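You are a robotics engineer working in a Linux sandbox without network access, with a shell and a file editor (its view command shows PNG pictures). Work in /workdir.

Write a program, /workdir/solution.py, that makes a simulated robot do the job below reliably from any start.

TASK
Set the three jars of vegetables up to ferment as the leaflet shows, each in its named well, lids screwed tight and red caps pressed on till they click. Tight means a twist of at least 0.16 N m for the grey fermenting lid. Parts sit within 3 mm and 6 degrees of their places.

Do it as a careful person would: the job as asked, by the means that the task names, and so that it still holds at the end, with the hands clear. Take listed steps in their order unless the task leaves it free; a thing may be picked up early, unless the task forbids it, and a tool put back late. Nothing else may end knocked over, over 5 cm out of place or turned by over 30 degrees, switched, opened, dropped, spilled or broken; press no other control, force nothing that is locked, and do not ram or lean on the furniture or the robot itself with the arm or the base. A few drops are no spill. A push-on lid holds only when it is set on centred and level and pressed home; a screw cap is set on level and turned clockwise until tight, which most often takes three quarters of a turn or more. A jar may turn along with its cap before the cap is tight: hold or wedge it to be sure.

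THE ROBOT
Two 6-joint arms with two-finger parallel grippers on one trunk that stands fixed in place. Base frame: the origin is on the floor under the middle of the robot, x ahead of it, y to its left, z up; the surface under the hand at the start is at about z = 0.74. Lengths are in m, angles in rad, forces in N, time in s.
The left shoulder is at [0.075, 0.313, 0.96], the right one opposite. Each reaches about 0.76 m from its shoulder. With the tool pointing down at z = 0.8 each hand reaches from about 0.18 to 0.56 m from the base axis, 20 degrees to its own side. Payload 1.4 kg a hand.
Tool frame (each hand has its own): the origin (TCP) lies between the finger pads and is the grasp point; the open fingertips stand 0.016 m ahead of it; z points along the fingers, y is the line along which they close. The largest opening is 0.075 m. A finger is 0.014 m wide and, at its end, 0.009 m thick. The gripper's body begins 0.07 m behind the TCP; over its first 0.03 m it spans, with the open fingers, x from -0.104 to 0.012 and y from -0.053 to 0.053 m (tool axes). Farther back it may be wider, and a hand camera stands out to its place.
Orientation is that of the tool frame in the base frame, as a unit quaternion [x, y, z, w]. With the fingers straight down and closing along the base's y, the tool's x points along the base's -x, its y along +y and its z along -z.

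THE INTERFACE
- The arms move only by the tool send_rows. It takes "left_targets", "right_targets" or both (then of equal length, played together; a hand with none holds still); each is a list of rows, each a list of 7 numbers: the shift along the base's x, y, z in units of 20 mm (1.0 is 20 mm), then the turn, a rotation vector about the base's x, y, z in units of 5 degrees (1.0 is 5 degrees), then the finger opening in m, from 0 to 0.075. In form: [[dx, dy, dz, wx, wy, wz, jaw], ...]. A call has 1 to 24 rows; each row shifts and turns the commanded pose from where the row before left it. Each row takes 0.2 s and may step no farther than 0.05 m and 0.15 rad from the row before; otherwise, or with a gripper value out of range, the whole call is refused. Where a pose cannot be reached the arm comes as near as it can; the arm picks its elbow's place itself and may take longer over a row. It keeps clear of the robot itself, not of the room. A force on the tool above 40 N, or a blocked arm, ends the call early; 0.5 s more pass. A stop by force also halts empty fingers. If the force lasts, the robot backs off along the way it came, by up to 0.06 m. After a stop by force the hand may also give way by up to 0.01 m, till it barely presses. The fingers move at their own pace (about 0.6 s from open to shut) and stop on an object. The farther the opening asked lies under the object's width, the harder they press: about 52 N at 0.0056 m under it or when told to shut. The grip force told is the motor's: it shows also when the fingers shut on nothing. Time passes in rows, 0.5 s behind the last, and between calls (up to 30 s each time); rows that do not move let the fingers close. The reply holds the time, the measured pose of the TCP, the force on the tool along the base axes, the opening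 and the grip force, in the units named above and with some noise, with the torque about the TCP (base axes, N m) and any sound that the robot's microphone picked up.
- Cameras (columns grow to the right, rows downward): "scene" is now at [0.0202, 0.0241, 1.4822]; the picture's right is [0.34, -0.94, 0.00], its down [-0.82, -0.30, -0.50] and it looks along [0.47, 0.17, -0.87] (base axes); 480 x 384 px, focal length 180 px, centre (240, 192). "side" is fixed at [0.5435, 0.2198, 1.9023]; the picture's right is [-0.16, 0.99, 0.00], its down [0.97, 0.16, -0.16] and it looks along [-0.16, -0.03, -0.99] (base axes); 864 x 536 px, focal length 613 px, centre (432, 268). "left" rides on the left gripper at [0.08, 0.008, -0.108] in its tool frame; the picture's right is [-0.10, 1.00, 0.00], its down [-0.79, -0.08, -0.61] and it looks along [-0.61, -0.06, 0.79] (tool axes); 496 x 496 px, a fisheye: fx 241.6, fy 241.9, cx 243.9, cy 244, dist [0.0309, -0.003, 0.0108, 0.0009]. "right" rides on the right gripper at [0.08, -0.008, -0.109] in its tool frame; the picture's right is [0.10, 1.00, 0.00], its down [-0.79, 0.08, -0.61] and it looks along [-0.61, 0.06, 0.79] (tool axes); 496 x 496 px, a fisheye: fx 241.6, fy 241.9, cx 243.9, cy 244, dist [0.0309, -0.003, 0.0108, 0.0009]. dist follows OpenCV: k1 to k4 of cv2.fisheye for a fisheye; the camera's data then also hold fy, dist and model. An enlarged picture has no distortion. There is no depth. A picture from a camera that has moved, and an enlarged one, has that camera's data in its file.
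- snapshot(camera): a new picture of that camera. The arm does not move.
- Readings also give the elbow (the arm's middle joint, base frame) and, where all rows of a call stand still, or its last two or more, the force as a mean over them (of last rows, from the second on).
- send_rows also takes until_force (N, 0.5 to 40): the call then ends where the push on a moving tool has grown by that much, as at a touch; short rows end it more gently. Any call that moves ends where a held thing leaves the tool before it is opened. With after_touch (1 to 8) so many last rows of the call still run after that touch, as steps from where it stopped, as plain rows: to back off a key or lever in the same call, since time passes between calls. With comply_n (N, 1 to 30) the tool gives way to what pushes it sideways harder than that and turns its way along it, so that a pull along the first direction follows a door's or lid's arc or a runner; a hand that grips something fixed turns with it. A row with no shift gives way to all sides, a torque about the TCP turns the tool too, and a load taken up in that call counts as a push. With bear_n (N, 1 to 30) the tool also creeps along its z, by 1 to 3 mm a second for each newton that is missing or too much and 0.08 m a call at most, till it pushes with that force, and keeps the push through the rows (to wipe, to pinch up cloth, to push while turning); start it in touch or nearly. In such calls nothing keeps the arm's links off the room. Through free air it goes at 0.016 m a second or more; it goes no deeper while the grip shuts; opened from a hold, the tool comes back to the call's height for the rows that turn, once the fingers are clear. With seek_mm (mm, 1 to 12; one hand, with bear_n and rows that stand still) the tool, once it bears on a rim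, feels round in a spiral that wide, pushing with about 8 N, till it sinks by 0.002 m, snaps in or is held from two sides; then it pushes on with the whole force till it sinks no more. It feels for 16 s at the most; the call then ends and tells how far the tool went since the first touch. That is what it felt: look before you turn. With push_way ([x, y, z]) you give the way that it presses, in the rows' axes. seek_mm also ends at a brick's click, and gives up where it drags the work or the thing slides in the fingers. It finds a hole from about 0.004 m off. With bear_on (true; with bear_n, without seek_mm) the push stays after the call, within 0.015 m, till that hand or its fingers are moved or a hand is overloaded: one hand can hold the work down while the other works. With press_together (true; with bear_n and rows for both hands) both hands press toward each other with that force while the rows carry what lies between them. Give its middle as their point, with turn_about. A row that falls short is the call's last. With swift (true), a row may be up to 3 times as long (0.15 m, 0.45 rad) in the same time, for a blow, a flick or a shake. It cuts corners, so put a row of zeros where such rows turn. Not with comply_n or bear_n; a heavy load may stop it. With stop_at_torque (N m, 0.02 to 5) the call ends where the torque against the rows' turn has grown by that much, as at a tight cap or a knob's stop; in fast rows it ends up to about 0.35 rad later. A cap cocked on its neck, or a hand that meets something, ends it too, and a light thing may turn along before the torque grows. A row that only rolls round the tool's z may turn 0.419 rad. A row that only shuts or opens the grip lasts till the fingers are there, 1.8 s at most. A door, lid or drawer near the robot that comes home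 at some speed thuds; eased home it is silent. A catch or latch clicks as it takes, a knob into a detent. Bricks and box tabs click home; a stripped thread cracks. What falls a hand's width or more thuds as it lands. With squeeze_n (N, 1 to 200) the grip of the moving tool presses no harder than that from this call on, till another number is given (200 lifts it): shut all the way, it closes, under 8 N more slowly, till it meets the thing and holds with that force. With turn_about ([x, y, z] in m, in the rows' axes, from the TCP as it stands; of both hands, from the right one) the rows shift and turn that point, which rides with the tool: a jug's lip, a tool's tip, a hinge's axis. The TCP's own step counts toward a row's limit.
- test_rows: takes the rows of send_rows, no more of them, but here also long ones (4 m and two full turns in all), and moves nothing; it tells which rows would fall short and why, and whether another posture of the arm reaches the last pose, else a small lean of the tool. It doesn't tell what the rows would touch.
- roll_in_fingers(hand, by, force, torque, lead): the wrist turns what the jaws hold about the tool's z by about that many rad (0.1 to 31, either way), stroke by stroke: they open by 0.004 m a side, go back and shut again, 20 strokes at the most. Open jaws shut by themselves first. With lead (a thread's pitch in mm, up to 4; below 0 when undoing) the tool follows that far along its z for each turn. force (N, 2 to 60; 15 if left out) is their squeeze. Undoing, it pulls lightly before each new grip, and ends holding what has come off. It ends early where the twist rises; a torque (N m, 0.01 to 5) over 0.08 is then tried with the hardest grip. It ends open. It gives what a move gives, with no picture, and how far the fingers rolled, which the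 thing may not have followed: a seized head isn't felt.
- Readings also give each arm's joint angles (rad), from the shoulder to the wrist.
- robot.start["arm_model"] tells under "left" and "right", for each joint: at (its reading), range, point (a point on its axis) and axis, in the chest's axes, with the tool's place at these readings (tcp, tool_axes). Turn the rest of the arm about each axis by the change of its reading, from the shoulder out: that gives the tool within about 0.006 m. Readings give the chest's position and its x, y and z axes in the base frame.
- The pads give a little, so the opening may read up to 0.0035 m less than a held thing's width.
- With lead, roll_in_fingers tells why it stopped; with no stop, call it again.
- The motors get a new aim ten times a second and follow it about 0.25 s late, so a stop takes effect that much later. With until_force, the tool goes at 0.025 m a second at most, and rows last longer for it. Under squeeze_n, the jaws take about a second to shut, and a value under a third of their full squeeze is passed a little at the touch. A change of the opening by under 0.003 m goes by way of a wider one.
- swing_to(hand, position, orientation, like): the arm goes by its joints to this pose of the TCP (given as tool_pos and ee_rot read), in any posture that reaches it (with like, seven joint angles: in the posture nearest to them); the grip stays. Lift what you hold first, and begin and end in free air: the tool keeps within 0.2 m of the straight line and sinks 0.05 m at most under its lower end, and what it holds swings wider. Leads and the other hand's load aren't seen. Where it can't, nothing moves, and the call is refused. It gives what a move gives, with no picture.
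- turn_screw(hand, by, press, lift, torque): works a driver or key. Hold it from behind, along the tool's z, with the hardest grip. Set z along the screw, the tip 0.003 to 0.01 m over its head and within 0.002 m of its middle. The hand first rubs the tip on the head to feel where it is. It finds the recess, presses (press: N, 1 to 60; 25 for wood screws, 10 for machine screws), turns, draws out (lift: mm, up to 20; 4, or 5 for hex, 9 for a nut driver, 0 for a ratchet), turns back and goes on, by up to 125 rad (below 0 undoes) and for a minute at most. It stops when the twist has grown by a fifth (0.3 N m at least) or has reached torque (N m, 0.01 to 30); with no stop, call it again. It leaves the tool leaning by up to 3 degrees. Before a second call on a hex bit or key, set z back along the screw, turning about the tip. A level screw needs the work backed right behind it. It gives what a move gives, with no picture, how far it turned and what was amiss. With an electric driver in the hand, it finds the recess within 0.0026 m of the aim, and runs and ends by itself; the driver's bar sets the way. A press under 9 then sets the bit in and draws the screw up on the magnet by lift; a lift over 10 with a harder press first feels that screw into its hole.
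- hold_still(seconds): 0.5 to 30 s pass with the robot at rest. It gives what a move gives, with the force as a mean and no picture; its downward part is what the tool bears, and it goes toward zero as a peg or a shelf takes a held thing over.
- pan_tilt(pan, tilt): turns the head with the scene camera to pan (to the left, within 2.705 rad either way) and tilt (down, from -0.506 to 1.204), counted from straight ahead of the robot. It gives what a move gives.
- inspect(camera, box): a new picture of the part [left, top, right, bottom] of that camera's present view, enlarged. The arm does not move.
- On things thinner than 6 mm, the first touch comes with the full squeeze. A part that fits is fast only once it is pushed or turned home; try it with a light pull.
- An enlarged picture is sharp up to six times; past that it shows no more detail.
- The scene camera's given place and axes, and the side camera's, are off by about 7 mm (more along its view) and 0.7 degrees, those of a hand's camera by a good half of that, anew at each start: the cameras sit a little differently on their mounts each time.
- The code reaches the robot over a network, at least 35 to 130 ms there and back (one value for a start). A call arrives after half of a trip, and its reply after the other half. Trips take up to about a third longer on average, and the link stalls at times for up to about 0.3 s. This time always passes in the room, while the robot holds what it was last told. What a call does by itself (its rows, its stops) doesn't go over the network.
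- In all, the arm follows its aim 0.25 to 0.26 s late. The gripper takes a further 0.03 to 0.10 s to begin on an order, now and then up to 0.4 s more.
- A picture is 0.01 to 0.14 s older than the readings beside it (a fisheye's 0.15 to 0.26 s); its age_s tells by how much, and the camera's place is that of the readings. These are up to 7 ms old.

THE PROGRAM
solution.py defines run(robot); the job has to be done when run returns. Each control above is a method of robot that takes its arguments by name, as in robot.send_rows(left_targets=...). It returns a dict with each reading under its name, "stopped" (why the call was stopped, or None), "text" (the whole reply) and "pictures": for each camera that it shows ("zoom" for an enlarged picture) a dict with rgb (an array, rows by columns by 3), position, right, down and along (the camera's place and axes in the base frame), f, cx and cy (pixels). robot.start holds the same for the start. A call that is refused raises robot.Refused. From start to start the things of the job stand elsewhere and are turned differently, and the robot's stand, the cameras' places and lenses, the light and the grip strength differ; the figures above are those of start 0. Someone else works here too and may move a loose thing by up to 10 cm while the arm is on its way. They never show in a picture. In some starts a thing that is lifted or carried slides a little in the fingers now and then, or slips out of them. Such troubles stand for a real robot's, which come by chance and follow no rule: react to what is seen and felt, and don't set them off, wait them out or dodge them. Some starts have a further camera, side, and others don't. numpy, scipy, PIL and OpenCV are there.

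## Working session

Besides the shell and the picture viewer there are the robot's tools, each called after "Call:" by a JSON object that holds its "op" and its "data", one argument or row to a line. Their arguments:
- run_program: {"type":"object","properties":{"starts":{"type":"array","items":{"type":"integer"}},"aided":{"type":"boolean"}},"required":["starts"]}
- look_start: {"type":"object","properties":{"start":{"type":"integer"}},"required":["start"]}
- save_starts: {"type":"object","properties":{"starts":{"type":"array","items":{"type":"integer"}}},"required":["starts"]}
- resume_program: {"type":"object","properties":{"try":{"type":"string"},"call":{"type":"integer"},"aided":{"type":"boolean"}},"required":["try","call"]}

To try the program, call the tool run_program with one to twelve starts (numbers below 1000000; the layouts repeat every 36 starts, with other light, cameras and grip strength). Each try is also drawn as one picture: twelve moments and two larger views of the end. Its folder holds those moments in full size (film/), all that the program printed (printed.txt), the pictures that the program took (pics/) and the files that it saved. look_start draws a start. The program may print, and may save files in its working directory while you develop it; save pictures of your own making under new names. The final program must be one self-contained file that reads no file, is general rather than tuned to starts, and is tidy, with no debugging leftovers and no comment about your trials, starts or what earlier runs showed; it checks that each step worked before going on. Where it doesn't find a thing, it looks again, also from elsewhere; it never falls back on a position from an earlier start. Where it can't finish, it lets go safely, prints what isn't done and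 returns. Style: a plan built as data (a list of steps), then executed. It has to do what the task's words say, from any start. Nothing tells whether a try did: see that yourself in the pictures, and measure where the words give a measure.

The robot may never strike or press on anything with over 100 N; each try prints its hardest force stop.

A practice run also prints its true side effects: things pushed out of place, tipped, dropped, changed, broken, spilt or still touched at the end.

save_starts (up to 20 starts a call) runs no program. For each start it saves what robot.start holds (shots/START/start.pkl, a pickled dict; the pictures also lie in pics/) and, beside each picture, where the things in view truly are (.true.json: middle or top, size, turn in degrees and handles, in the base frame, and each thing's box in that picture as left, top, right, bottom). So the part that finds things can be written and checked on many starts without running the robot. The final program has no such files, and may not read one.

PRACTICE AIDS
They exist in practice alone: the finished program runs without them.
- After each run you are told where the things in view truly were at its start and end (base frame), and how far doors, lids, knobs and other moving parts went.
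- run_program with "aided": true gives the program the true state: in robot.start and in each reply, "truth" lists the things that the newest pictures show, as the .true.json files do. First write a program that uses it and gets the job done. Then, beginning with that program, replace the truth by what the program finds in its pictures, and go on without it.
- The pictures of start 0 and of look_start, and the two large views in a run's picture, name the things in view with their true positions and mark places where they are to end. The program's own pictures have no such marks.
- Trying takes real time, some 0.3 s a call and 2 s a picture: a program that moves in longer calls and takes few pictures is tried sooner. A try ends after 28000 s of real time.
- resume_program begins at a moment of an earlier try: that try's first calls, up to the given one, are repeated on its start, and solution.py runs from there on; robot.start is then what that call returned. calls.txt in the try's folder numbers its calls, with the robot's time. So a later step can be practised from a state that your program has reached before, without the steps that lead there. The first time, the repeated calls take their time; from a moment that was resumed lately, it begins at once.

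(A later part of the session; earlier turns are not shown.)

```bash
cd /workdir/dev && cat src/70_job.py
```

```text
# ---------------------------------------------------------------------------- the job

@dataclass
class Step:
    """One entry of the plan: a method of the Worker, and for "fit" the part and its jar."""
    action: str
    kind: str = ""
    vegetable: str = ""
    tries: int = 0
    done: bool = False

    def __str__(self):
        return f"{self.kind} for the {self.vegetable}" if self.kind else self.action.replace("_", " ")


def make_plan():
    """The leaflet's steps in its order, each for the three jars."""
    def fit(*kinds):
        return [Step("fit", kind, vegetable) for kind in kinds for vegetable in VEGETABLES]

    return [Step("look_round"), Step("make_room"), *fit("jar", "weight", "lid"),
            Step("make_room"), *fit("airlock", "float", "cap"), Step("look_round")]


def fills_grip(arm):
    return abs(arm.opening - arm.part.width + 0.001) < 0.004


def is_tight(twists):
    return any(sum(twist > share * TIGHT_TWIST for twist in twists) >= count for share, count in ((1.6, 1), (1.0, 2), (0.87, 4)))


def seat_on(thing, base):
    """Where a thing's foot is in the frame of its base."""
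    return (inverse(base.frame) @ thing.frame)[:3, 3]


def is_inside(thing, base):
    """Whether a part has passed the mouth of its base."""
    foot = seat_on(thing, base)
    return norm(foot[:2]) < 0.006 and foot[2] < PARTS[thing.kind].mouth - 0.0045


def in_grip(arm, height):
    """A point of the held part's axis, in the tool's frame."""
    return carry(inverse(arm.frame) @ arm.held.frame, height * UP)


def tilt_of(arm):
    """How the hand leans when the part that it holds is upright."""
    axis = (inverse(arm.frame) @ arm.held.frame)[:3, 2]
    return np.array([np.arctan2(-axis[0], -axis[2])])


def release_height(arm):
    """How low the held part's foot is to go on its base; round a float, the fingertips must stay over the rim."""
    if arm.held.kind != "float":
        return arm.part.release
    tips = carry(inverse(arm.held.frame) @ arm.frame, np.array([[0.007, 0, 0.016], [-0.007, 0, 0.016]]))
    return np.clip(arm.part.mouth + 0.004 - tips[:, 2].min(), arm.part.release, arm.part.mouth - 0.008)


def holding_for(arm, base, grasp):
    """A function that gives the tool pose which has the held part's foot so high on base()."""
    def tool(height):
        seat = inverse(arm.frame) @ arm.held.frame
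        mismatch = (grasp @ seat)[:2, :2]
        twirl = np.arctan2(mismatch[1, 0] - mismatch[0, 1], np.trace(mismatch))
        return base() @ pose(height * UP) @ spin(twirl) @ inverse(seat)
    return tool


class Worker:
    """Carries out the steps of the plan, checking each by sight and by feel."""

    MOST_TRIES = 8

    def __init__(self, robot):
        self.robot, belief = robot, Belief()
        self.arms = {side: Arm(robot, belief, side) for side in ARM_FOOT}
        self.sight = Sight(robot, belief, self.arms)
        self.planner = Planner(self.sight)
        self.trouble, self.last_aim, self.last_base = None, None, None
        self.fumbles, self.combings, self.excused, self.combed_for = 0, 0, set(), set()

    # ---- getting about

    @staticmethod
    def park_joints(arm):
        way = np.sign(ARM_FOOT[arm.side][1])
        return solve_joints(arm.side, pose([0.1, 0.62 * way, 1.02], pointing(1.45 * way, 0.25)))

    def park(self, arm):
        if not arm.parked:
            goal = self.park_joints(arm)
            arm.travel([goal] if self.sight.table is None else self.planner.route(arm, goal, np.inf))
            arm.parked = True

    def go_over(self, arm, aim, thing=None):
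        """Takes a hand to the pose aim(), pausing higher up for a look while its place is vague."""
        for other in self.arms.values():
            if other is not arm:
                self.park(other)
        self.last_aim = arm.side, aim()
        for height in (0.1, 0.05):
            if thing and arm.doubt(arm.joints_for(aim()), thing) > 0.006:
                inward = unit((ARM_FOOT[arm.side] - aim()[:3, 3]) * [1, 1, 0])
                stops = arm.joints_for(pose(height * UP + np.arange(0, 0.2, 0.02)[:, None] * inward) @ aim())
                stops = stops[joint_room(stops) > 0.05]
                if len(stops):
                    gaps = self.planner.gaps(arm, stops, WIDE_OPEN, self.planner.obstacles())
                    arm.travel(self.planner.route(arm, stops[gaps.clip(None, 0.015).argmax()]))
                    self.sight.glance(arm.side)
        arm.travel(self.planner.route(arm, arm.joints_for(aim())))

    # ---- looking

    def lost(self):
        return {thing for thing in self.sight.things if thing.kind in PARTS and not thing.known}

    def look_at(self, point, arms):
        """Looks the table over round a point, with the handiest of these hands."""
        arm, tool = self.planner.viewpoint(point, arms)
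        if arm:
            arm.jaw = WIDE_OPEN
            self.go_over(arm, lambda: tool)
            self.sight.comb(arm.side, point)

    def take_bearings(self, arm):
        """Has a hand that is new to the work look down on a crowded spot, to learn how the arm truly stands."""
        if arm.side not in self.sight.aimed:
            spots = np.array([thing.middle for thing, _ in self.sight.placed() if thing.kind not in ("rack", "leaflet")])
            crowds = (norm(spots[:, None] - spots, axis=2) < 0.15).sum(1)
            away = norm((spots - ARM_FOOT[arm.side])[:, :2], axis=1)
            self.look_at(spots[(crowds - 60 * (away - 0.5).clip(0)).argmax()], [arm])

    def look_round(self, step=None):
        """Looks the table over with the head's camera and, for what that does not show, with the hands'."""
        for arm in self.arms.values():
            self.park(arm)
        if self.sight.table is None or not self.sight.one("well").known:
            self.robot.pan_tilt(pan=0.25 + 0.1 * np.sin(2.0 * step.tries - 2.0) if step else 0.25, tilt=0.9)
            self.robot.hold_still(seconds=0.5)
        self.sight.survey()
        if self.lost() - self.combed_for:
            self.combed_for, self.combings = self.lost(), self.combings + 1
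            last_seen = max((thing.last_seen for thing in self.lost()), key=norm)
            middles = self.sight.cells(2, 5).mean(1) if self.combings % 2 else self.sight.cells(3, 4).mean(1)
            for middle in sorted(middles, key=lambda middle: norm(middle - last_seen)):
                if self.lost():
                    self.look_at(middle, self.arms.values())
            self.combed_for = self.lost()

    def check_loose(self, arm, thing):
        """Makes sure from where the hand hovers that a thing and its neighbours are there, and measures it closely."""
        before = thing.middle
        look, verdicts = self.sight.glance(arm.side)
        said = self.sight.peer(arm.side, [thing])[thing], verdicts.get(thing)
        missed = said[0] is False or said == (None, False)
        if (missed or thing.strayed or thing.match < 0.7 or lean(thing.frame) > 1) and self.sight.rests_otherwise(arm.side, thing):
            raise Moved(f"the {thing.kind} does not rest as it seemed to")
        if missed:
            mirage = thing.shape, thing.frame
            self.sight.lose(thing)
            self.sight.search([look], [thing.kind], before, fallen=True)
            self.sight.mirages += [mirage] * (not thing.known)
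            raise (Moved if thing.known else Trouble)(f"the {thing.kind} is not where it was")
        gone = {other for other, there in verdicts.items() if there is False and other.is_loose()} - self.excused - {thing}
        if gone:
            self.excused |= gone
            raise Trouble(f"one {gone.pop().kind} is not where it was")
        if norm(thing.middle - before) > 0.012:
            raise Moved(f"the {thing.kind} has shifted")

    def check_base(self, arm, base):
        """Makes sure that what the held part goes onto is there, and measures both closely."""
        verdicts = self.sight.glance(arm.side)[1]
        closely = self.sight.peer(arm.side, [base, arm.held])
        if closely[base] is False and not verdicts.get(self.sight.one("stand") if base.kind == "well" else base):
            if base.kind == "airlock":
                self.sight.lose(base)
            raise Trouble(f"the {base.kind} is not where it was")
        if closely[arm.held] is False and not verdicts.get(arm.held) or not fills_grip(arm):
            raise (Moved if self.find_load(arm) else Trouble)(f"the {arm.held.kind} has slid in the fingers")

    def find_load(self, arm):
        """Looks how a part hangs in the fingers after it has slid or turned there; tells whether it was seen."""
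        thing = arm.held
        if not fills_grip(arm):
            arm.part = replace(arm.part, width=arm.opening + 0.001)
        self.sight.belief.loosen(thing.part, 2.5 * thing.play)
        self.sight.peer(arm.side, [thing], margin=0.03)
        seen = self.sight.peer(arm.side, [thing])[thing]
        if not seen:
            self.sight.belief.loosen(thing.part, thing.play, keep=0.0)
        return seen

    def lift(self, arm):
        """Lifts the held part clear; tells whether it still fills the grip as it did."""
        arm.rise(0.025)
        steady = fills_grip(arm)
        if not steady:
            self.find_load(arm)
        return steady

    def check_seat(self, arm, thing, base, strict):
        """Looks whether a part that was let go sits in its place."""
        part = PARTS[thing.kind]
        seen = self.sight.peer(arm.side, [thing], [base])[thing]
        for height in (part.seat, part.mouth - 0.012, part.mouth):
            if not seen:
                thing.put(base, pose(height * UP), spreads(2, 3, 3), spreads(2, 3, 4))
                seen = self.sight.glance(arm.side)[1].get(thing)
        if not seen:
            self.leave_on(thing, base, part.seat)
        if seen is False and thing.kind in ("airlock", "float", "cap"):
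            self.sight.lose(thing)
            raise Trouble(f"the {thing.kind} is not on the {base.kind}")
        seat = inverse(base.frame) @ thing.frame
        aside, over = norm(carry(seat, thing.shape.height / 2 * UP)[:2]), seat[2, 3] - part.seat
        amiss = over > 0.008 or strict and (over > 0.0025 or lean(seat) > 4.5 * DEG or aside > 0.0024 and not part.press)
        thing.home = not amiss or thing.kind == "float" and seat[2, 3] < part.release
        if amiss:
            raise Moved(f"the {thing.kind} sits {aside / MM:.1f} mm aside, {over / MM:.1f} mm high and leans {lean(seat) / DEG:.0f} degrees")

    # ---- taking and leaving

    def reach_for(self, move):
        """Brings the hand to its grasp on a thing, looking on the way."""
        arm, thing, part = move.arm, move.thing, move.part
        opening = part.opening if thing.is_loose() else min(part.width + part.wider + 0.004, WIDE_OPEN)

        def grasp(height=0.0):
            return raised(thing.frame @ move.grasp, height)

        self.take_bearings(arm)
        arm.jaw = opening
        self.go_over(arm, lambda: grasp(part.hover), thing)
        if thing.is_loose():
            self.check_loose(arm, thing)
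        else:
            self.sight.glance(arm.side)
        arm.settle(grasp(part.hover), GRASP_POINT, 3 * MM)
        arm.glide(grasp(0.002))
        if self.sight.peer(arm.side, [thing])[thing] is False and thing.is_loose() and lean(thing.frame) < 1:
            self.sight.lose(thing)
            raise Trouble(f"the {thing.kind} is not at the fingertips")
        arm.settle(grasp(), GRASP_POINT, 1.3 * MM)

    def pick(self, move):
        self.reach_for(move)
        self.take_up(move.arm, move.thing, move.part)
        self.fumbles = 0

    def drag(self, move):
        """Presses lightly on a thing, draws it along the table and looks where it has got to."""
        arm, thing = move.arm, move.thing
        self.reach_for(move)
        way = pose((move.place - thing.frame)[:3, 3])
        path = arm.paced(arm.line_to(way @ arm.frame), 0.006)
        arm.bear(DRAG_PRESS, arm.joints)
        arm.drive(path, False, DRAG_PRESS)
        arm.bear(0.0, path[-1])
        self.sight.lay(thing, way @ thing.frame, 10)
        thing.strayed = True
        arm.rise(move.part.hover)
        with contextlib.suppress(Moved):
            self.check_loose(arm, thing)

    def relocate(self, move):
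        """Brings a thing to another place on the table."""
        if move.part.drags:
            self.drag(move)
        elif move.part.low:
            self.put_down(self.hand_over(move))
        elif move.place is None:
            self.pick(move)
            self.put_down(move.arm)
        else:
            self.pick(move)
            self.set_on_table(move.arm, move.place)

    @staticmethod
    def take_up(arm, thing, part):
        """Shuts the fingers on a thing, which squares it up between the pads."""
        arm.part = part
        arm.grip(0.0)
        if not fills_grip(arm):
            raise Hindered(f"the fingers shut to {arm.opening:.4f} m on the {thing.kind}")
        seat = inverse(arm.frame) @ thing.frame
        axis = seat[:3, 2]
        square = turn(unit(np.cross(axis, axis * [1, 0, 1])) * np.arcsin(abs(axis[1]))) @ seat[:3, :3]
        point = carry(seat, part.grasp * UP) * [1, 0, 1]
        thing.put(arm, pose(point, square) @ pose(-part.grasp * UP),
                  np.array([1.0 * MM, 0.4 * MM, 1.0 * MM, 0.6 * DEG, 0.6 * DEG, 0.6 * DEG]),
                  np.array([5 * MM, 0.3 * MM, 5 * MM, 0.5 * DEG, 8 * DEG, 0.5 * DEG]), point)
        arm.held = thing

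    @staticmethod
    def let_go(arm, wider):
        arm.held = None
        arm.grip(min(arm.part.width + wider, WIDE_OPEN))

    def leave_on(self, thing, base, height):
        """Takes a part to rest on its base, which may have shifted under it."""
        if base.kind == "jar":
            self.sight.belief.loosen(base.part, spreads(1.2 if thing.kind == "lid" else 0.4, 0, 0))
        thing.put(base, pose(height * UP), spreads(*PARTS[thing.kind].play), spreads(2, 4, 3))

    def set_on_table(self, arm, place):
        thing = arm.held
        self.lift(arm)
        seated = holding_for(arm, lambda: place, self.planner.grasps(arm, thing, place, arm.part, tilt_of(arm))[1][0])
        self.go_over(arm, lambda: raised(seated(0.0), 0.02))
        self.sight.glance(arm.side)
        if self.sight.peer(arm.side, [thing])[thing] is False or not fills_grip(arm):
            self.find_load(arm)
        arm.glide(raised(seated(0.0), 0.004))
        arm.settle(raised(seated(0.0), 0.004), in_grip(arm, 0), 3 * MM)
        for _ in range(3):
            over = (thing.frame - place)[2, 3]
            if over > 0.0005 and arm.felt()[0][2] < 6:
                arm.shift(-(over + 0.001) * UP, in_grip(arm, 0), free=False)
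        self.sight.lay(thing, pose((thing.frame - place)[:3, 3] * [1, 1, 0]) @ place, 2)
        self.let_go(arm, 0.02)
        arm.rise(arm.part.hover)
        if self.sight.peer(arm.side, [thing])[thing] is False:
            self.sight.lose(thing)
            raise Trouble(f"the {thing.kind} does not stay where it was set")

    def put_down(self, arm):
        """Sets what a hand holds on the handiest free spot, upright if that can be done."""
        thing, tilt = arm.held, tilt_of(arm)
        thing.strayed = True
        spots = self.planner.free_spots(thing, arm, arm, self.planner.obstacles(), np.fmod(tilt[0], np.pi / 2))
        places = [pose(spot) @ stance for spot in spots for stance in stances(thing.shape, (0, *thing.shape.falls), 8)]
        self.set_on_table(arm, min(places, key=lambda place: 5 * lean(place)
                                   + self.planner.grasps(arm, thing, place, arm.part, tilt)[0][0]))

    def hand_over(self, move):
        """Picks a fallen part up by its foot and lets the other hand take it by its top; gives that hand."""
        giver, thing, part = move.arm, move.thing, PARTS[move.thing.kind]
        taker = next(arm for arm in self.arms.values() if arm is not giver)
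        self.take_bearings(taker)
        self.pick(move)
        giver.rise(0.04)
        frame, grasp = self.planner.meeting(giver, taker)
        giver.travel(self.planner.route(giver, giver.joints_for(frame @ inverse(thing.frame) @ giver.frame)))
        self.sight.peer(giver.side, [thing])

        def reaching(distance):
            return thing.frame @ raised(grasp, distance)

        taker.jaw = part.opening
        taker.travel(self.planner.route(taker, taker.joints_for(reaching(STANDOFF))))
        self.sight.glance(taker.side)
        try:
            for distance in (part.hover, 0.003, 0.0):
                if not self.sight.peer(taker.side, [thing])[thing] and distance:
                    raise Trouble(f"the {thing.kind} is not to be seen in the other hand")
                taker.glide(reaching(distance))
                taker.settle(reaching(distance), GRASP_POINT, 1.5 * MM)
            self.take_up(taker, thing, part)
            self.let_go(giver, 0.02)
        finally:
            if not taker.held:
                taker.grip(part.opening)
            taker.glide(pose(STANDOFF * thing.frame[:3, 2]) @ taker.frame)
        return taker

    def make_room(self, step):
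        """Moves the parts that the hands could not get at once the jars and what goes on them stand in the way."""
        for thing in self.sight.things:
            for _ in range(3):
                move = thing.is_loose() and self.planner.way_out(thing)
                if move:
                    self.relocate(move)
                if not (move and move.part.drags):
                    break

    # ---- fitting

    def lower_in(self, arm, base, tool):
        """Lines the held part up over the mouth of its base and lowers it in, a little aside if it keeps catching."""
        thing, part, release = arm.held, arm.part, release_height(arm)
        over, inside = part.mouth + 0.004, max(part.mouth - 0.007, release)
        for aside in np.array([(0, 0, 0), (0, 0, 0), (2, 0, 0), (-2, 0, 0), (0, 2, 0), (0, -2, 0)]) * MM:
            aside = pose(carry(spin(tilt_and_heading(arm.frame)[1]), aside))
            arm.glide(aside @ tool(over))
            for _ in range(3):
                before = tool(over)
                self.sight.peer(arm.side, [base, thing])
                arm.settle(aside @ tool(over), in_grip(arm, 0), 1.1 * MM)
                if norm(carry(tool(over) - before, in_grip(arm, 0))) < 1.5 * MM:
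                    break
            for _ in range(2):
                arm.shift(carry(aside @ tool(inside) - arm.frame, in_grip(arm, 0)), in_grip(arm, 0), free=False)
                if seat_on(thing, base)[2] < inside + 0.002:
                    return arm.glide(aside @ tool(release), 0.006, free=False)
                if arm.felt()[0][2] > 6:
                    break
            self.sight.belief.loosen(base.part, spreads(0.6 * (base.kind == "jar"), 0, 0))
        raise Trouble(f"the {thing.kind} does not go onto the {base.kind}")

    def turning(self, arm, angle, level):
        """Joints that turn the held lid clockwise along its thread, by this angle or as far as they stay steady."""
        angles = np.arange(0, angle, TURN_STEP * np.sign(angle))
        axis = pose(arm.held.frame[:3, 3])
        path = arm.joints_for(raised(axis @ spin(-angles) @ inverse(axis) @ arm.frame, -THREAD_PITCH * angles / (2 * np.pi)))
        ease = self.planner.ease(arm, path, arm.held)
        return path[:1 + (ease[1:] > np.clip(ease[0], -0.35, level) - 0.04).cumprod().sum()]

    def screw_down(self, arm, jar):
        """Turns the lid stroke by stroke until it is tight, pressing the jar into its well so that it stays."""
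        turned, twists = 0.0, []
        for _ in range(20):
            grasp, level = self.planner.stroke(arm, arm.held)
            arm.rest()
            path, row = self.turning(arm, 3.6, level), 0
            while row + 1 < len(path) and not is_tight(twists):
                late = turned + row * TURN_STEP > 5 or max(twists, default=0) > TIGHT_TWIST / 2
                start, row = row, min(row + (5 if late else 10), len(path) - 1)
                arm.drive(path[start:row + 1], False, WEDGING_PRESS if late else 14.0)
                force, torque = arm.felt()
                if norm(force[:2]) > 13:
                    break
                twists.append(torque[2])
            arm.bear(0.0, path[row])
            turned += row * TURN_STEP
            if is_tight(twists):
                return
            if turned > 6 * np.pi:
                break
            self.regrip(arm, jar, grasp)
        raise Trouble("the lid does not get tight")

    def regrip(self, arm, jar, grasp):
        """Lets the lid go, turns the open hand back round it and takes it again."""
        lid, part = arm.held, arm.part
        axis = pose(lid.frame[:3, 3])
        self.leave_on(lid, jar, seat_on(lid, jar)[2])
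        self.let_go(arm, WIDE_OPEN)
        away = spin(-np.arctan2(*(axis[:3, 3] - ARM_FOOT[arm.side])[1::-1]))
        tilts, headings = np.linspace(tilt_and_heading(away @ arm.frame), tilt_and_heading(away @ grasp), 12).T
        arm.travel(arm.joints_for(axis @ inverse(away) @ part.held_at(headings, tilts)))
        self.sight.peer(arm.side, [lid])
        arm.settle(pose(lid.frame[:3, 3]) @ grasp, GRASP_POINT, 1.3 * MM)
        self.take_up(arm, lid, part)

    def drive_home(self, arm, base, tool):
        """Seats a part that has passed the mouth of its base: by screwing, by pressing or by centring it to drop."""
        thing, part, touching = arm.held, arm.part, arm.joints
        if thing.kind == "lid":
            arm.bear(part.press, touching)
            return self.screw_down(arm, base)
        if thing.kind == "cap":
            for force in (8.0, 14.0, 20.0, 26.0, 32.0):
                if not arm.clicked:
                    arm.bear(force, touching)
        elif part.press:
            for force in (part.press / 2, part.press):
                arm.bear(force, touching)
        if part.press:
            arm.rest()
        release = release_height(arm)
        self.sight.peer(arm.side, [base, thing])
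        if not part.press:
            for _ in range(2):
                arm.settle(tool(release), in_grip(arm, thing.shape.height / 2), 0.8 * MM)
        if seat_on(thing, base)[2] > release + 0.004:
            raise Trouble(f"the {thing.kind} does not go home")

    def base_of(self, kind, vegetable):
        onto = PARTS[kind].onto
        return self.sight.one("well", vegetable) if onto == "well" else self.sitting(onto, vegetable)

    def sitting(self, kind, vegetable):
        """The part of this kind that sits on a vegetable's stack, if there is one."""
        base = self.base_of(kind, vegetable)
        return next((thing for thing in self.sight.all(kind) if base and thing.parent is base), None)

    def fetch(self, step, base):
        """Takes the step's part in hand, by way of the table where no arm can do it all; gives that arm."""
        for _ in range(5):
            sitting = self.sitting(step.kind, step.vegetable)
            things = [sitting] if sitting else [thing for thing in self.sight.all(step.kind)
                                                if thing.is_loose() and thing.colour in (step.kind, step.vegetable)]
            if not things:
                if step.tries % 3 == 2:
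                    self.combed_for, self.sight.mirages = set(), []
                raise Trouble(f"no {step.kind} is to be seen")
            move = self.planner.best_move(things, base)
            if not np.isfinite(move.cost):
                break
            if move.place is None and move.part is PARTS[step.kind]:
                self.pick(move)
                return move.arm
            self.relocate(move)
        raise Trouble(f"no {step.kind} is within reach")

    def fit(self, step):
        """Puts one part in its place."""
        base = self.last_base = self.base_of(step.kind, step.vegetable)
        arm = self.busy_arm()
        if arm and (arm.part != PARTS[step.kind] or arm.held.colour not in (step.kind, step.vegetable) or self.fumbles > 1):
            self.put_down(arm)
        arm = self.busy_arm() or self.fetch(step, base)
        thing, part, arm.clicked = arm.held, arm.part, False
        if is_inside(thing, base):
            tool = holding_for(arm, lambda: base.frame, inverse(base.frame) @ arm.frame)
            if thing.kind == "lid":
                arm.drive(self.turning(arm, -0.9, 0.0), False, 14.0)
        else:
            if not self.lift(arm):
                raise Moved(f"the {thing.kind} has slid in the fingers")
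            cost, grasps = self.planner.fittings(arm, thing, base, tilt_of(arm))
            if not np.isfinite(cost[0]):
                raise Trouble(f"the {thing.kind} cannot be fitted as it is held")
            tool = holding_for(arm, lambda: base.frame, grasps[0])
            self.go_over(arm, lambda: tool(part.mouth + 0.025), base)
            self.check_base(arm, base)
            self.lower_in(arm, base, tool)
        self.drive_home(arm, base, tool)
        self.leave_on(thing, base, part.seat)
        thing.home = thing.kind == "float"
        self.let_go(arm, part.wider)
        arm.rise(part.hover + 0.01)
        self.check_seat(arm, thing, base, strict=step.tries < self.MOST_TRIES / 2)
        if thing.kind == "cap" and not arm.clicked and step.tries < 3:
            thing.home = False
            raise Moved("the cap did not click")

    # ---- going through the plan

    def busy_arm(self):
        return next((arm for arm in self.arms.values() if arm.held), None)

    def free_hand(self, arm):
        """Finds out what a hand still holds, leaves a part that is in its place there, and draws the hand up."""
        thing, base = arm.held, self.last_base
        if thing:
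            arm.grip(0.0)
            if arm.opening < 0.003:
                self.sight.lose(thing)
                self.last_aim = arm.held = None
            elif base and base.is_known() and base.kind == arm.part.onto and arm.part.press and is_inside(thing, base):
                self.leave_on(thing, base, seat_on(thing, base)[2])
                arm.held = None
        if not arm.held and not arm.jaw and arm.opening > 0.003 and arm.part:
            arm.grip(min(arm.opening + arm.part.wider, WIDE_OPEN))
        arm.rise(0.045)

    def recover(self, tries):
        """After trouble: takes the hands out of the work and, if they are empty, looks everything over."""
        trouble, self.trouble = self.trouble, None
        for arm in self.arms.values():
            if not arm.parked:
                self.free_hand(arm)
        if isinstance(trouble, Hindered) and self.last_aim:
            self.planner.grudges.append(self.last_aim)
        self.fumbles += 1
        self.sight.unsettle(0.3 * np.clip(tries - 1, 0, 2))
        if not self.busy_arm() and self.sight.one("well").known:
            self.look_round()

    def is_done(self, step):
        if not step.kind:
            return step.done
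        thing = self.sitting(step.kind, step.vegetable)
        return bool(thing and thing.home)

    def next_step(self, plan):
        """The first step that is still to do and can be done: all that comes before it on its jar is done."""
        given_up = set()
        for step in plan:
            if not self.is_done(step) and step.vegetable not in given_up:
                if step.tries < self.MOST_TRIES:
                    return step
                if not self.sight.one("well").known:
                    break
                given_up |= {step.vegetable} - {""}
        return None

    def attempt(self, step):
        step.tries += 1
        try:
            if self.trouble:
                self.recover(step.tries - 1)
                step.tries -= 1
                return
            getattr(self, step.action)(step)
            step.done, self.planner.grudges = True, []
        except Exception as trouble:
            print(f"{step}: {trouble}")
            self.trouble = None if isinstance(trouble, Moved) else trouble

    def finish(self):
        """Sets down what is still held and takes the hands clear."""
        for arm in self.arms.values():
            for _ in range(3):
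                try:
                    if self.trouble and not arm.parked:
                        self.free_hand(arm)
                    if arm.held:
                        self.put_down(arm)
                    self.park(arm)
                    break
                except Exception as trouble:
                    print(f"clearing the {arm.side} hand: {trouble}")
                    self.trouble = trouble


def run(robot):
    plan, worker = make_plan(), Worker(robot)
    while step := worker.next_step(plan):
        worker.attempt(step)
    worker.finish()
    undone = [str(step) for step in plan if step.kind and not worker.is_done(step)]
    print("Not done: " + ", ".join(undone) if undone else "All three jars are set up.")
```

```bash
cd /workdir/dev && cat src/60_planner.py
```

```text
# ---------------------------------------------------------------------------- planning

# Balls (x, y, z, radius) in mm that fill out a finger, and the rest of the hand with its camera.
FINGER_BALLS = ((3, 3.5, 12.5, 3.5), (-3, 3.5, 12.5, 3.5), (2.5, 4, 3, 4), (-6, 4, 3, 4), (-14, 4, 3, 4), (2, 4.5, -9, 4.5),
                (-11, 4.5, -9, 4.5), (-24, 4.5, -9, 4.5), (0, 7, -22, 7), (-19, 7, -22, 7), (-39, 6, -22, 6), (-3, 10, -36, 10),
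                (-25, 10, -36, 10), (-47, 9, -36, 9), (-68, 7, -36, 7), (-7, 15, -52, 15), (-35, 15, -52, 15),
                (-64, 14, -54, 14), (-93, 12, -56, 12))
HAND_BALLS = (*((x, y, -74, 18) for x in (-88, -60, -32, -5) for y in (-38, -13, 13, 38)), (-44, 0, -110, 31), (-44, 0, -140, 31),
              (-44, 0, -175, 36), (5, 0, -122, 14), (30, 0, -122, 12), (55, 0, -122, 12), (83, 0, -123, 18))


def hand_balls(opening):
    """Centres and radii of the balls that fill out a hand, in its tool frame."""
    fingers, rest = np.array(FINGER_BALLS), np.array(HAND_BALLS) * MM
    centres = np.r_[on_finger(fingers[:, :3], opening, 1), on_finger(fingers[:, :3], opening, -1), rest[:, :3]]
    return centres, np.r_[np.tile(fingers[:, 3] * MM, 2), rest[:, 3]]


def room_from_robot(side, points):
    """Distance from points to the shelf that carries the arms and to the foot of this arm."""
    x, y, z = np.moveaxis(points, -1, 0)
    shelf = np.stack([x - 0.172, abs(y) - 0.44, abs(z - 0.849) - 0.019], -1)
    foot = np.stack([np.hypot(x - ARM_FOOT[side][0], y - ARM_FOOT[side][1]) - 0.068, abs(z - 0.96) - 0.1], -1)
    return np.minimum(*(norm(over.clip(0), axis=-1) + over.max(-1).clip(None, 0) for over in (shelf, foot)))


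@dataclass(frozen=True)
class Part:
    """How one kind of part is held and where it goes; heights are in the frame of what it goes onto."""
    kind: str
    onto: str
    width: float          # between the fingers
    grasp: float          # height of the grasp point on the part
    mouth: float          # where its foot first meets what it goes onto
    release: float        # where its foot is when it is pressed or let go
    seat: float           # where its foot ends up
    leeway: float         # how freely the hand may lean while it fits the part
    press: float          # force that seats it; none if it is let go just over its place
    wider: float          # how far the fingers open to let it go
    play: tuple           # how closely it then sits: across and up in mm, tilt in degrees
    slack: float = 0.02   # how much wider than the part the fingers come in
    short: float = 0.0    # how far the grasp point stays short of the part's axis
    low: bool = False     # whether it is held by its foot, for the other hand to take it over
    drags: bool = False   # whether it is not held at all, but drawn along under the shut fingertips
    askew: tuple = (0,)   # degrees by which the pads may meet it aslant, turning it as they shut
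    tilts: tuple = tuple(range(-60, 81, 5))    # degrees between the fingers and its axis

    @property
    def opening(self):
        return 0.0 if self.drags else min(self.width + self.slack, WIDE_OPEN)

    @property
    def hover(self):
        """How far over its grasp the open hand is clear of the part."""
        return np.clip(SHAPES[self.kind].height - self.grasp, 0.016, 0.031) + 0.024

    def held_at(self, heading, tilt, askew=0.0):
        """The tool's pose in the frame of the part that it holds."""
        axes = turn(np.multiply.outer(askew, [1, 0, 0])) @ pointing(0.0, tilt)
        return spin(heading) @ pose([-self.short, 0, self.grasp], axes) @ pose(-GRASP_POINT)


PARTS = {part.kind: part for part in (
    Part("jar", "well", 0.0573, 0.074, 0.0177, 0.0, 0.0, 40 * DEG, 4.0, 0.015, (1.2, 0.3, 0.2)),
    Part("weight", "jar", 0.0137, 0.025, 0.105, 0.076, 0.072, 20 * DEG, 0.0, 0.005, (1.0, 1.0, 1.0)),
    Part("lid", "jar", 0.0594, 0.009, 0.105, 0.095, 0.092, 15 * DEG, 8.0, 0.015, (0.4, 1.0, 0.4)),
    Part("airlock", "lid", 0.0338, 0.054, 0.028, 0.015, 0.013, 18 * DEG, 15.0, 0.015, (0.5, 1.5, 1.0)),
    Part("float", "airlock", 0.021, 0.026, 0.068, 0.050, 0.025, 30 * DEG, 0.0, 0.008, (1.5, 1.0, 1.0)),
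    Part("cap", "airlock", 0.0408, 0.0085, 0.068, 0.061, 0.059, 20 * DEG, 20.0, 0.015, (0.5, 1.5, 1.0)))}
# At the end of its reach, the arm takes a part high up and with the very tips, just to bring it nearer.
FAR_GRIPS = [replace(PARTS[kind], short=0.005, tilts=tuple(np.arange(40, 81, 1.5)), **grip) for kind, grip in (
    ("jar", {"grasp": 0.078}), ("weight", {}), ("lid", {"width": 0.022, "grasp": 0.024}),
    ("airlock", {"grasp": 0.062, "askew": (0, 9, -9, 18, -18, 27, -27)}), ("float", {}), ("cap", {}))]
# If the part lies, the arm takes it by the nearer end.
END_GRIPS = [replace(PARTS[kind], width=width, grasp=grasp, tilts=tuple(tilts), slack=0.05, askew=(0, 15, -15, 30, -30))
             for kind, width, grasp, tilts in (
                 ("airlock", 0.008, 0.009, range(110, 161, 3)), ("airlock", 0.0338, 0.058, range(-70, -19, 3)),
                 ("float", 0.021, 0.012, range(110, 161, 3)), ("float", 0.021, 0.018, range(-70, -19, 3)))]
# Beyond that, it presses on a low part this far short of its axis and this high, and draws it along.
DRAG_POINTS = {"weight": (0.013, 0.0113), "lid": (0.021, 0.0153), "float": (0.0, 0.03), "cap": (0.011, 0.012)}
DRAG_PRESS = 3.0
LOW_GRIPS = {kind: replace(PARTS[kind], low=True, slack=0.013, tilts=(*range(-175, -69, 7), *range(70, 176, 7)), **grip)
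             for kind, grip in (("jar", {"grasp": 0.03}), ("weight", {"width": 0.041, "grasp": 0.005}), ("lid", {"grasp": 0.007}),
                                ("airlock", {"grasp": 0.028}), ("float", {"grasp": 0.007}), ("cap", {"grasp": 0.0035}))}
HAND = Shape(0.0, bodies=((45, -30, 17), (112, -215, -30)))
STANDOFF = 0.09        # from where a hand reaches for what the other one holds
THREAD_PITCH, TURN_STEP = 0.003, 0.09
TIGHT_TWIST = 0.3      # as read, with the wrist's own friction in it
WEDGING_PRESS = 30.0   # keeps a jar from turning with its lid
BEST_TILT = 14 * DEG


def tilt_and_heading(tool):
    """What pointing() would need to give these tool axes."""
    return np.arctan2(-tool[2, 0], -tool[2, 2]), np.arctan2(-tool[0, 1], tool[1, 1])


def is_far(thing):
    return min(norm((thing.middle - foot)[:2]) for foot in ARM_FOOT.values()) > 0.67


@dataclass
class Move:
    """One carrying of a part: by which arm, held how, and to which pose on the table, if not home."""
    cost: float
    arm: Arm
    thing: Thing
    part: Part
    grasp: np.ndarray
    place: np.ndarray = None


class Planner:
    """Chooses grasps and ways that reach and keep clear of all that is known."""

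    FAR = 0.06

    def __init__(self, sight):
        self.sight, self.grudges = sight, []

    def obstacles(self, *but):
        return [(thing.shape, frame) for thing, frame in self.sight.placed()
                if thing not in but and thing.kind != "well" and not thing.in_hand()]

    def obstacles_later(self, thing):
        """What will stand in the way when it is a thing's turn."""
        kinds = list(PARTS)[:list(PARTS).index(thing.kind) + 1]
        obstacles = self.obstacles(thing, *(other for kind in kinds[:-1] for other in self.sight.all(kind)))
        for well in self.sight.all("well"):
            frames = {"well": well.frame}
            for kind in kinds:
                frames[kind] = raised(frames[PARTS[kind].onto], PARTS[kind].seat)
                obstacles.append((SHAPES[kind], frames[kind]))
        return obstacles

    def gaps(self, arm, joints, opening, obstacles, load=None):
        """The least room round hand, arm and load at each of these joints."""
        links, tool = arm.links_at(joints)
        balls, sizes = hand_balls(opening)
        load = np.zeros((0, 3)) if load is None else load
        centres = np.r_[balls, load]
        _, axes, told_tool = chain(arm.side, joints)
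        from_robot = room_from_robot(arm.side, carry(told_tool, centres))
        motor = links[:, 4] + 0.06 * axes[:, 4]
        forearm = np.linspace(links[:, 3], links[:, 2], 7, axis=1)
        centres = np.concatenate([carry(tool, centres), motor[:, None], forearm], 1)
        radii = np.r_[sizes, np.zeros(len(load)), np.full(8, 0.037)]
        at_tips = np.r_[balls[:, 2] > 0, np.zeros(len(load) + 8)]
        far_edge = self.sight.table[np.argsort(self.sight.table[:, 0])[2:]]
        wall = np.interp(centres[..., 1], *far_edge[np.argsort(far_edge[:, 1])].T[::-1]) + 0.01 - centres[..., 0]
        room = (np.minimum(centres[..., 2] - TABLE_Z + 0.008 * at_tips, wall) - radii).clip(None, self.FAR)
        room[:, :-8] = np.minimum(room[:, :-8], from_robot - radii[:-8])
        for shape, frame in obstacles:
            hull = carry(frame, hull_of(shape))
            low, high = hull.min(0) - self.FAR, hull.max(0) + self.FAR
            near = (centres[..., 2] < high[2]) & (abs(centres[..., 0] - (low[0] + high[0]) / 2) < (high[0] - low[0]) / 2) \
                & (abs(centres[..., 1] - (low[1] + high[1]) / 2) < (high[1] - low[1]) / 2)
            distance = shape_distance(shape, carry(inverse(frame), centres[near])) - radii[np.nonzero(near)[1]]
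            room[near] = np.minimum(room[near], distance)
        return room.min(1)

    def costs(self, arm, tools, heights, opening, obstacles, fold=0.0, press=0.0):
        """What it costs to have the tool at these poses and these heights over them; inf where it can't.

        An arm whose elbow folds by less than fold is unsteady.
        """
        joints = arm.joints_for(raised(tools[..., None, :, :], heights))
        room = joint_room(joints).min(-1)
        cost = 6 * (0.15 - room).clip(0) + 0.12 * abs(joints[..., 0, 4:]).sum(-1)
        cost += 10 * (fold + FOREARM_BEND - joints[..., 0, 2]).clip(0) ** 2
        if press:
            cost += 6 * (0.03 - joint_room(joints[..., 0, :] + arm.straining(joints[..., 0, :], press))).clip(0)
        for side, tool in self.grudges:
            apart = norm((tools - tool)[..., :3, :] * [[1.3, 1.3, 1.3, 30], [1.3, 1.3, 1.3, 30], [1.3, 1.3, 1.3, 0]], axis=(-2, -1))
            cost += 2.0 * np.exp(-apart ** 2) * (side == arm.side)
        cost[room < 0] = np.inf
        able = np.isfinite(cost)
        if able.any():
            gap = self.gaps(arm, joints[able].reshape(-1, 6), opening, obstacles).reshape(-1, len(heights)).min(1)
            cost[able] += np.where(gap > 1.5 * MM, 1.5 * (1 - gap / 0.012).clip(0) ** 2, np.inf)
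        return cost

    def headings(self, arm, frame):
        """Headings round a part, in its frame, from which the fingers close about level."""
        if abs(frame[2, 2]) < 0.94:
            return np.arctan2(frame[2, 1], frame[2, 0]) + np.radians([0, 14, -14, 180, 194, 166])
        away = frame[:3, :3].T @ (frame[:3, 3] - ARM_FOOT[arm.side]) * frame[2, 2]
        return np.arctan2(away[1], away[0]) + np.radians([0, 7, -7, *range(15, 136, 15), *range(-15, -136, -15)])

    def grasps(self, arm, thing, frame, part=None, tilts=None, obstacles=None):
        """For each tilt, the cost and the grasp that are best to take a thing from this pose or leave it there."""
        part = part or PARTS[thing.kind]
        tilts, askew = (np.radians(part.tilts), np.radians(part.askew)) if tilts is None else (tilts, np.zeros(1))
        heading, askew = grid(self.headings(arm, frame), askew).T
        grasps, heights = part.held_at(heading, tilts[:, None], askew), np.linspace(0, part.hover, 3)
        cost = self.costs(arm, frame @ grasps, heights, part.opening, obstacles or self.obstacles(thing), 0.65)
        cost += 2 * abs((frame @ grasps)[..., 2, 1]) + 4 * askew ** 2
        best = np.arange(len(tilts)), cost.argmin(1)
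        leans = np.arcsin(np.clip(-(frame @ grasps[best])[:, 2, 0], -1, 1))
        return cost[best] + ((leans - BEST_TILT) / (70 * DEG)) ** 2, grasps[best]

    def fittings(self, arm, thing, base, tilts=None):
        """For each tilt, the cost and the grasp that are best to fit a part onto its base."""
        part = PARTS[thing.kind]
        tilts = np.radians(part.tilts) if tilts is None else tilts
        grasps = part.held_at(self.headings(arm, base.frame)[None], tilts[:, None])
        low = max(part.release, part.mouth - part.grasp + 0.014)
        heights = np.array([low, (low + part.mouth) / 2 + 0.012, part.mouth + 0.025])
        opening = min(part.width + 0.012, WIDE_OPEN)
        cost = self.costs(arm, base.frame @ grasps, heights, opening, self.obstacles(thing), 1.0, part.press)
        best = np.arange(len(tilts)), cost.argmin(1)
        return cost[best] + ((tilts - BEST_TILT) / part.leeway) ** 2, grasps[best]

    def ease(self, arm, joints, lid):
        """How far a hand on a lid is from a joint's end, a stretched elbow or a neighbour; it is steady above zero."""
        room = np.minimum(joint_room(joints), joint_room(joints + arm.straining(joints, WEDGING_PRESS)) + 0.03)
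        gaps = self.gaps(arm, joints, WIDE_OPEN, self.obstacles(lid))
        return np.min([3 * (room - 0.08), joints[:, 2] - FOREARM_BEND - 0.65, 100 * (gaps - 0.003)], 0)

    def stroke(self, arm, lid):
        """The grasp from which the hand can turn a lid the farthest clockwise, and the least ease on that way."""
        away = lid.frame[:3, 3] - ARM_FOOT[arm.side]
        headings = np.arctan2(away[1], away[0]) - span(100 * DEG, 10 * DEG)
        tilts = np.radians([8, 14, 20, 26, 32, 38, 44])
        grasps = PARTS["lid"].held_at(headings[None], tilts[:, None])
        ease = self.ease(arm, arm.joints_for(pose(lid.frame[:3, 3]) @ grasps).reshape(-1, 6), lid).reshape(len(tilts), -1)
        level = min(max(ease[:, first:first + 7].min(1).max() for first in range(len(headings) - 6)), 0.0)
        if level < -0.35:
            raise Trouble("there is no room to turn the lid")
        widths = np.stack([(ease[:, first:] >= level).cumprod(1).sum(1) for first in range(len(headings))], 1)
        merit = widths * (1 - abs(tilts[:, None] - BEST_TILT))
        return grasps.reshape(-1, 4, 4)[merit.argmax()], level

    def free_spots(self, thing, taker, giver, obstacles, tilt=0.0):
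        """Free spots of the table, those first that the taker and the giver, leaning so, reach most easily."""
        spots = self.sight.table_points(0.015, 0.05)
        away = [(spots - ARM_FOOT[arm.side]) * [1, 1, 0] for arm in (taker, giver)]
        before = spots - 0.15 * unit(away[1]) + (0.08 * np.cos(tilt) - 0.03) * UP
        room, camera_room = np.min([shape_distance(shape, carry(inverse(frame), np.r_[spots + 0.01 * UP, before]))
                                    for shape, frame in obstacles], 0).reshape(2, -1)
        room -= thing.shape.bodies[-1][0] * MM
        cost = 25 * (0.07 - room).clip(0) + 6 * (abs(norm(away[0], axis=1) - 0.41) - 0.07).clip(0)
        cost += 3 * (abs(norm(away[1], axis=1) - 0.4 - 0.15 * tilt) - 0.08).clip(0)
        cost += 60 * (0.035 - camera_room).clip(0) * (tilt > 0.7)
        cost += 10 * (0.28 - spots[:, 0]).clip(0) + 0.5 * norm(spots - thing.middle, axis=1)
        chosen = []
        for index in np.argsort(cost):
            if room[index] > 0.022 and len(chosen) < 8 and all(norm(spots[index] - spot) > 0.05 for spot in chosen):
                chosen.append(spots[index])
        return chosen

    def relays(self, giver, thing, part, picks, taker, onward=0.0, later=()):
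        """Moves that take a thing, with these costs and grasps, to spots where the taker can get it."""
        easiest = picks[1][picks[0].argmin()]
        if part in END_GRIPS:
            yield Move(picks[0].min() + 4, giver, thing, part, easiest)
            return
        tilt = tilt_and_heading(easiest)[0]
        for spot in self.free_spots(thing, taker, giver, self.obstacles(thing) + list(later), tilt):
            again = (self.grasps(taker, thing, pose(spot), obstacles=later)[0] + onward).min()
            there = picks[0] + self.grasps(giver, thing, pose(spot), part)[0]
            yield Move(there.min() + again, giver, thing, part, picks[1][there.argmin()], pose(spot))

    @staticmethod
    def takeovers(holding, part):
        """Grasps that take a part from a hand that holds it so, and what their closeness to that hand costs."""
        usual = PARTS[part.kind]
        grasps = usual.held_at(*grid(np.arange(0, 360, 30) * DEG, np.array([0, 15, 30]) * DEG).T)
        (held, radii), (coming, _) = hand_balls(part.opening), hand_balls(usual.opening)
        coming = carry(raised(grasps[:, None], np.array([0, 0.012, 0.03])), coming)
        gaps = (norm(coming[..., None, :] - carry(holding, held), axis=-1) - radii - radii[:, None]).min((1, 2, 3))
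        return np.where(gaps > 2 * MM, 3 * (1 - gaps / 0.012).clip(0) ** 2, np.inf), grasps

    def meeting(self, giver, taker):
        """A pose in the air for the part that the giver holds, and the grasp with which the taker gets it there."""
        holding, obstacles = inverse(giver.held.frame) @ giver.frame, self.obstacles()
        closeness, grasps = self.takeovers(holding, giver.part)
        toward = np.sign(ARM_FOOT[taker.side][1]) * np.radians([60, 90, 120, 150])
        heading, tilt, twirl = grid(toward, np.radians([30, 60, 90, 120]), np.arange(0, 360, 30) * DEG).T
        axes = spin(heading) @ pose(axes=turn(tilt[:, None] * [0, 1, 0])) @ spin(twirl)
        frames = (pose(grid([0.3, 0.38], [-0.1, 0, 0.1], [0.94, 1.0, 1.07]))[:, None] @ axes).reshape(-1, 4, 4)
        giving = joint_room(giver.joints_for(frames @ holding))
        frames, giving = frames[giving > 0.1], giving[giving > 0.1]
        ways = raised(grasps[:, None], np.array([0, STANDOFF]))
        room = np.minimum(joint_room(taker.joints_for(frames[:, None, None] @ ways)).min(-1), giving[:, None])
        which, way = np.unravel_index(np.argsort(closeness - 3 * room, axis=None)[:400], room.shape)
        cost = closeness[way] + self.costs(giver, frames[which] @ holding, np.array([-0.03, 0]), giver.part.opening, obstacles, 0.8)
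        cost += self.costs(taker, frames[which, None] @ ways[way], np.array([-0.03, 0]), WIDE_OPEN, obstacles, 0.8).mean(1)
        if not np.isfinite(cost).any():
            raise Trouble(f"the hands cannot meet round the {giver.held.kind}")
        return frames[which[cost.argmin()]], grasps[way[cost.argmin()]]

    def rescue(self, arm, thing):
        """The move that takes a fallen part up by its foot, for the other hand to take it over."""
        part = LOW_GRIPS[thing.kind]
        cost, grasps = self.grasps(arm, thing, thing.frame, part)
        cost += [self.takeovers(grasp, part)[0].min() if np.isfinite(able) else 0 for able, grasp in zip(cost, grasps)]
        return Move(cost.min() + 3, arm, thing, part, grasps[cost.argmin()])

    def drag(self, arm, thing):
        """The move that draws a part nearer under the shut fingertips of a hand on its side; one that lies, lengthwise."""
        frame, obstacles = thing.frame, self.obstacles(thing)
        outward = spin(np.arctan2(*(thing.middle - ARM_FOOT[arm.side])[1::-1]))
        if lean(frame) < 1:
            short, height = DRAG_POINTS[thing.kind]
            touch = pose(frame[:3, 3]) @ outward @ pose([-short, 0, height + 0.008])
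            angles = np.arange(-50, 51, 25) * DEG
        else:
            radius, bottom, top = np.array(thing.shape.bodies[-1]) * MM
            touch = pose(carry(frame, (bottom + top) / 2 * UP) + (radius + 0.008) * UP) @ outward
            along = (inverse(outward) @ frame)[:2, 2]
            angles = [np.arctan2(*(along * np.sign(along[0]))[::-1])]
        heading, tilt, roll = grid(np.arange(-32, 33, 8), np.arange(46, 79, 2), [-90, -75, -60, -45, 45, 60, 75, 90]).T * DEG
        tools = touch @ pose(axes=pointing(heading, tilt)) @ spin(roll) @ pose(-GRASP_POINT)
        cost = self.costs(arm, tools, np.array([-0.006, 0.02, 0.04]), 0.0, obstacles, 0.8)
        tools, cost = tools[np.argsort(cost)[:60]], np.sort(cost)[:60]
        length, angle = grid([0.03, 0.05, 0.07], angles).T
        ways = carry(outward, -length[:, None] * np.c_[np.cos(angle), np.sin(angle), 0 * angle])
        stages = np.linspace(ways / 5, ways, 5, axis=1)
        swept = carry(frame, hull_of(thing.shape)) + stages[:, :, None]
        room = np.min([shape_distance(shape, carry(inverse(at), swept)).min(2) for shape, at in obstacles], 0)
        ends = np.where(room.min(1) > 0.004, 40 * (0.035 - room[:, -1]).clip(0) + abs(angle), np.inf)
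        ends += 30 * (norm((thing.middle + ways - ARM_FOOT[arm.side])[:, :2], axis=1) - 0.63).clip(0)
        on_the_way = self.costs(arm, pose(stages)[:, :, None] @ tools, np.array([-0.006, 0.04]), 0.0, obstacles)
        cost = cost + ends[:, None] + on_the_way.max(1)
        way, tool = np.unravel_index(cost.argmin(), cost.shape)
        part = replace(PARTS[thing.kind], grasp=thing.shape.height, drags=True)
        return Move(cost.min() + 4, arm, thing, part, inverse(frame) @ tools[tool], pose(ways[way]) @ frame)

    def drags(self, things):
        """The moves that draw those of these things nearer which are far from both arms."""
        return [self.drag(arm, thing) for thing in things for arm in self.sight.arms.values()
                if is_far(thing) and (thing.kind in DRAG_POINTS if lean(thing.frame) < 1 else thing.kind in ("airlock", "float"))
                and lean(thing.frame) < 1.75]

    def picks(self, thing, obstacles=None):
        """For each arm and each grip that may suit a thing: the costs and the grasps to take it."""
        found, part = {}, PARTS[thing.kind]
        for arm in self.sight.arms.values() if lean(thing.frame) < 1.75 else ():
            found[arm, thing, part] = self.grasps(arm, thing, thing.frame, part, None, obstacles)
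            for grip in FAR_GRIPS if lean(thing.frame) < 1 else END_GRIPS:
                if grip.kind == thing.kind and found[arm, thing, part][0].min() > 2.0:
                    cost, grasps = self.grasps(arm, thing, thing.frame, grip, None, obstacles)
                    found[arm, thing, grip] = cost + 0.7, grasps
        return found

    def clearings(self, thing):
        """The moves that take away a loose part which keeps the hands from a thing."""
        loose = [other for other in self.sight.things if other.is_loose()]
        for (arm, _, grip), (cost, grasps) in self.picks(thing, self.obstacles(*loose)).items():
            tool = thing.frame @ grasps[[cost.argmin()]]
            for other in loose if np.isfinite(cost.min()) else ():
                if other is not thing and np.isinf(self.costs(arm, tool, np.zeros(1), grip.opening, [(other.shape, other.frame)])):
                    for way, pick in self.picks(other).items():
                        yield from self.relays(*way, pick, self.sight.arms["left"], cost.min() + 4)

    def best_move(self, things, base):
        """The easiest next move toward having one of these like things on the base."""
        arms, part = list(self.sight.arms.values()), PARTS[things[0].kind]
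        fits = {arm: self.fittings(arm, things[0], base) for arm in arms}
        taker = min(arms, key=lambda arm: fits[arm][0].min())
        if things[0].parent is base:
            cost, grasps = fits[taker]
            return Move(cost.min(), taker, things[0], part, grasps[cost.argmin()])
        picks = {way: pick for thing in things for way, pick in self.picks(thing).items()}
        moves = [self.rescue(arm, thing) for thing in things for arm in arms if lean(thing.frame) > 1]
        for (arm, thing, grip), (cost, grasps) in picks.items():
            if grip is part:
                both = cost + fits[arm][0]
                moves.append(Move(both.min(), arm, thing, part, grasps[both.argmin()]))
        onward = fits[taker][0] + 1.0 + 0.6 * (part.kind == "airlock")
        for way, pick in sorted(picks.items(), key=lambda entry: entry[1][0].min()):
            if pick[0].min() + onward.min() < min(move.cost for move in moves):
                moves += self.relays(*way, pick, taker, onward)
        if min(move.cost for move in moves) > 5:
            moves += self.drags(things)
        if min(move.cost for move in moves) == np.inf:
            moves += [move for thing in things for move in self.clearings(thing)]
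        return min(moves, key=lambda move: move.cost)

    def way_out(self, thing):
        """A move that takes a thing from where it is far off or the growing stacks would hem it in, if it needs one."""
        arms, later = list(self.sight.arms.values()), self.obstacles_later(thing)
        places = pose(0.009 * np.array(ring(1, 0, 4))) @ thing.frame
        hemmed, place = max(((min(self.grasps(arm, thing, place, obstacles=later)[0].min() for arm in arms), place)
                             for place in places), key=lambda entry: entry[0])
        now = min(self.grasps(arm, thing, place)[0].min() for arm in arms)
        if hemmed < 1.6 or now + 0.8 >= hemmed and not is_far(thing):
            return None
        moves = [move for way, pick in self.picks(thing).items() if pick[0].min() < hemmed - 0.8
                 for move in self.relays(*way, pick, self.sight.arms["left"], later=later)]
        if min((move.cost for move in moves), default=np.inf) > 5:
            moves += self.drags([thing])
        return min((move for move in moves if move.cost < hemmed), key=lambda move: move.cost, default=None)

    def viewpoint(self, point, arms):
        """One of these arms and a pose of its tool from which the hand's camera looks down on a point of the table."""
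        best = np.inf, None, None
        for arm in arms:
            tilts = np.radians([15, 25, 5, 35, 45, -5, -15])
            tools = pose(point, pointing(self.headings(arm, pose(point))[None], tilts[:, None])) @ pose(-0.2 * UP)
            cost = self.costs(arm, tools, np.array([-0.02, 0.0]), WIDE_OPEN, self.obstacles(), 0.5) + abs(tilts[:, None] - BEST_TILT)
            best = min(best, (cost.min(), arm, tools.reshape(-1, 4, 4)[cost.argmin()]), key=lambda choice: choice[0])
        return best[1:]

    def route(self, arm, goal, tolerance=0.016):
        """Corners of a way to these joints that keeps clear, rising and drawing in as needed."""
        obstacles, opening, load = self.obstacles(), max(arm.opening, arm.jaw), None
        for other in self.sight.arms.values():
            if other is not arm and not other.parked:
                obstacles += [(HAND, other.frame)] + ([(other.held.shape, other.held.frame)] if other.held else [])
        if arm.held:
            load = carry(inverse(arm.frame) @ arm.held.frame, hull_of(arm.held.shape))
        ends = np.array([arm.joints, goal])
        end_gaps = self.gaps(arm, ends, opening, obstacles, load)
        end_tools = arm.links_at(ends)[1]
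        wanted = 0.022 + (0.0 if arm.side in self.sight.aimed else 0.03)

        def lack(start, end):
            joints = np.linspace(start, end, int(abs(end - start).max() / 0.035) + 3)
            tools = arm.links_at(joints)[1]
            gone = norm(tools[:, None, :3, 3] - end_tools[:, :3, 3], axis=2)
            need = np.minimum((end_gaps - 0.002 + 0.2 * gone).min(1), wanted)
            spill = 0.0
            if arm.held and arm.held.kind == "jar":
                seat = inverse(arm.frame) @ arm.held.frame
                spill = 0.1 * (lean(tools @ seat).max() - lean(end_tools @ seat).max() - 0.2)
            return max((need - self.gaps(arm, joints, opening, obstacles, load)).max(), spill, 0.0)

        def lifts(end, tool):
            inward = unit((ARM_FOOT[arm.side] - tool[:3, 3]) * [1, 1, 0])
            steps = grid([0.03, 0.06, 0.1, 0.14, 0.19], [0, 0.05, 0.1, 0.17]) @ np.array([UP, inward])
            joints = arm.joints_for(pose(steps) @ tool)
            able = joint_room(joints) > 0.02
            return [(0.0, 0.0, end)] + [(lack(end, lift), norm(step), lift) for lift, step in zip(joints[able], steps[able])]

        pairs = itertools.product(*(lifts(end, tool) for end, tool in zip(ends, end_tools)))
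        best = np.inf, None
        for up, down in sorted(pairs, key=lambda pair: 50 * max(pair[0][0], pair[1][0]) + pair[0][1] + pair[1][1]):
            if max(up[0], down[0]) < best[0]:
                best = min(best, (max(up[0], down[0], lack(up[2], down[2])), [up[2], down[2], goal]), key=lambda way: way[0])
            if best[0] < 0.001:
                break
        if best[0] > tolerance:
            raise Hindered(f"the {arm.side} arm finds no clear way")
        return best[1]
```

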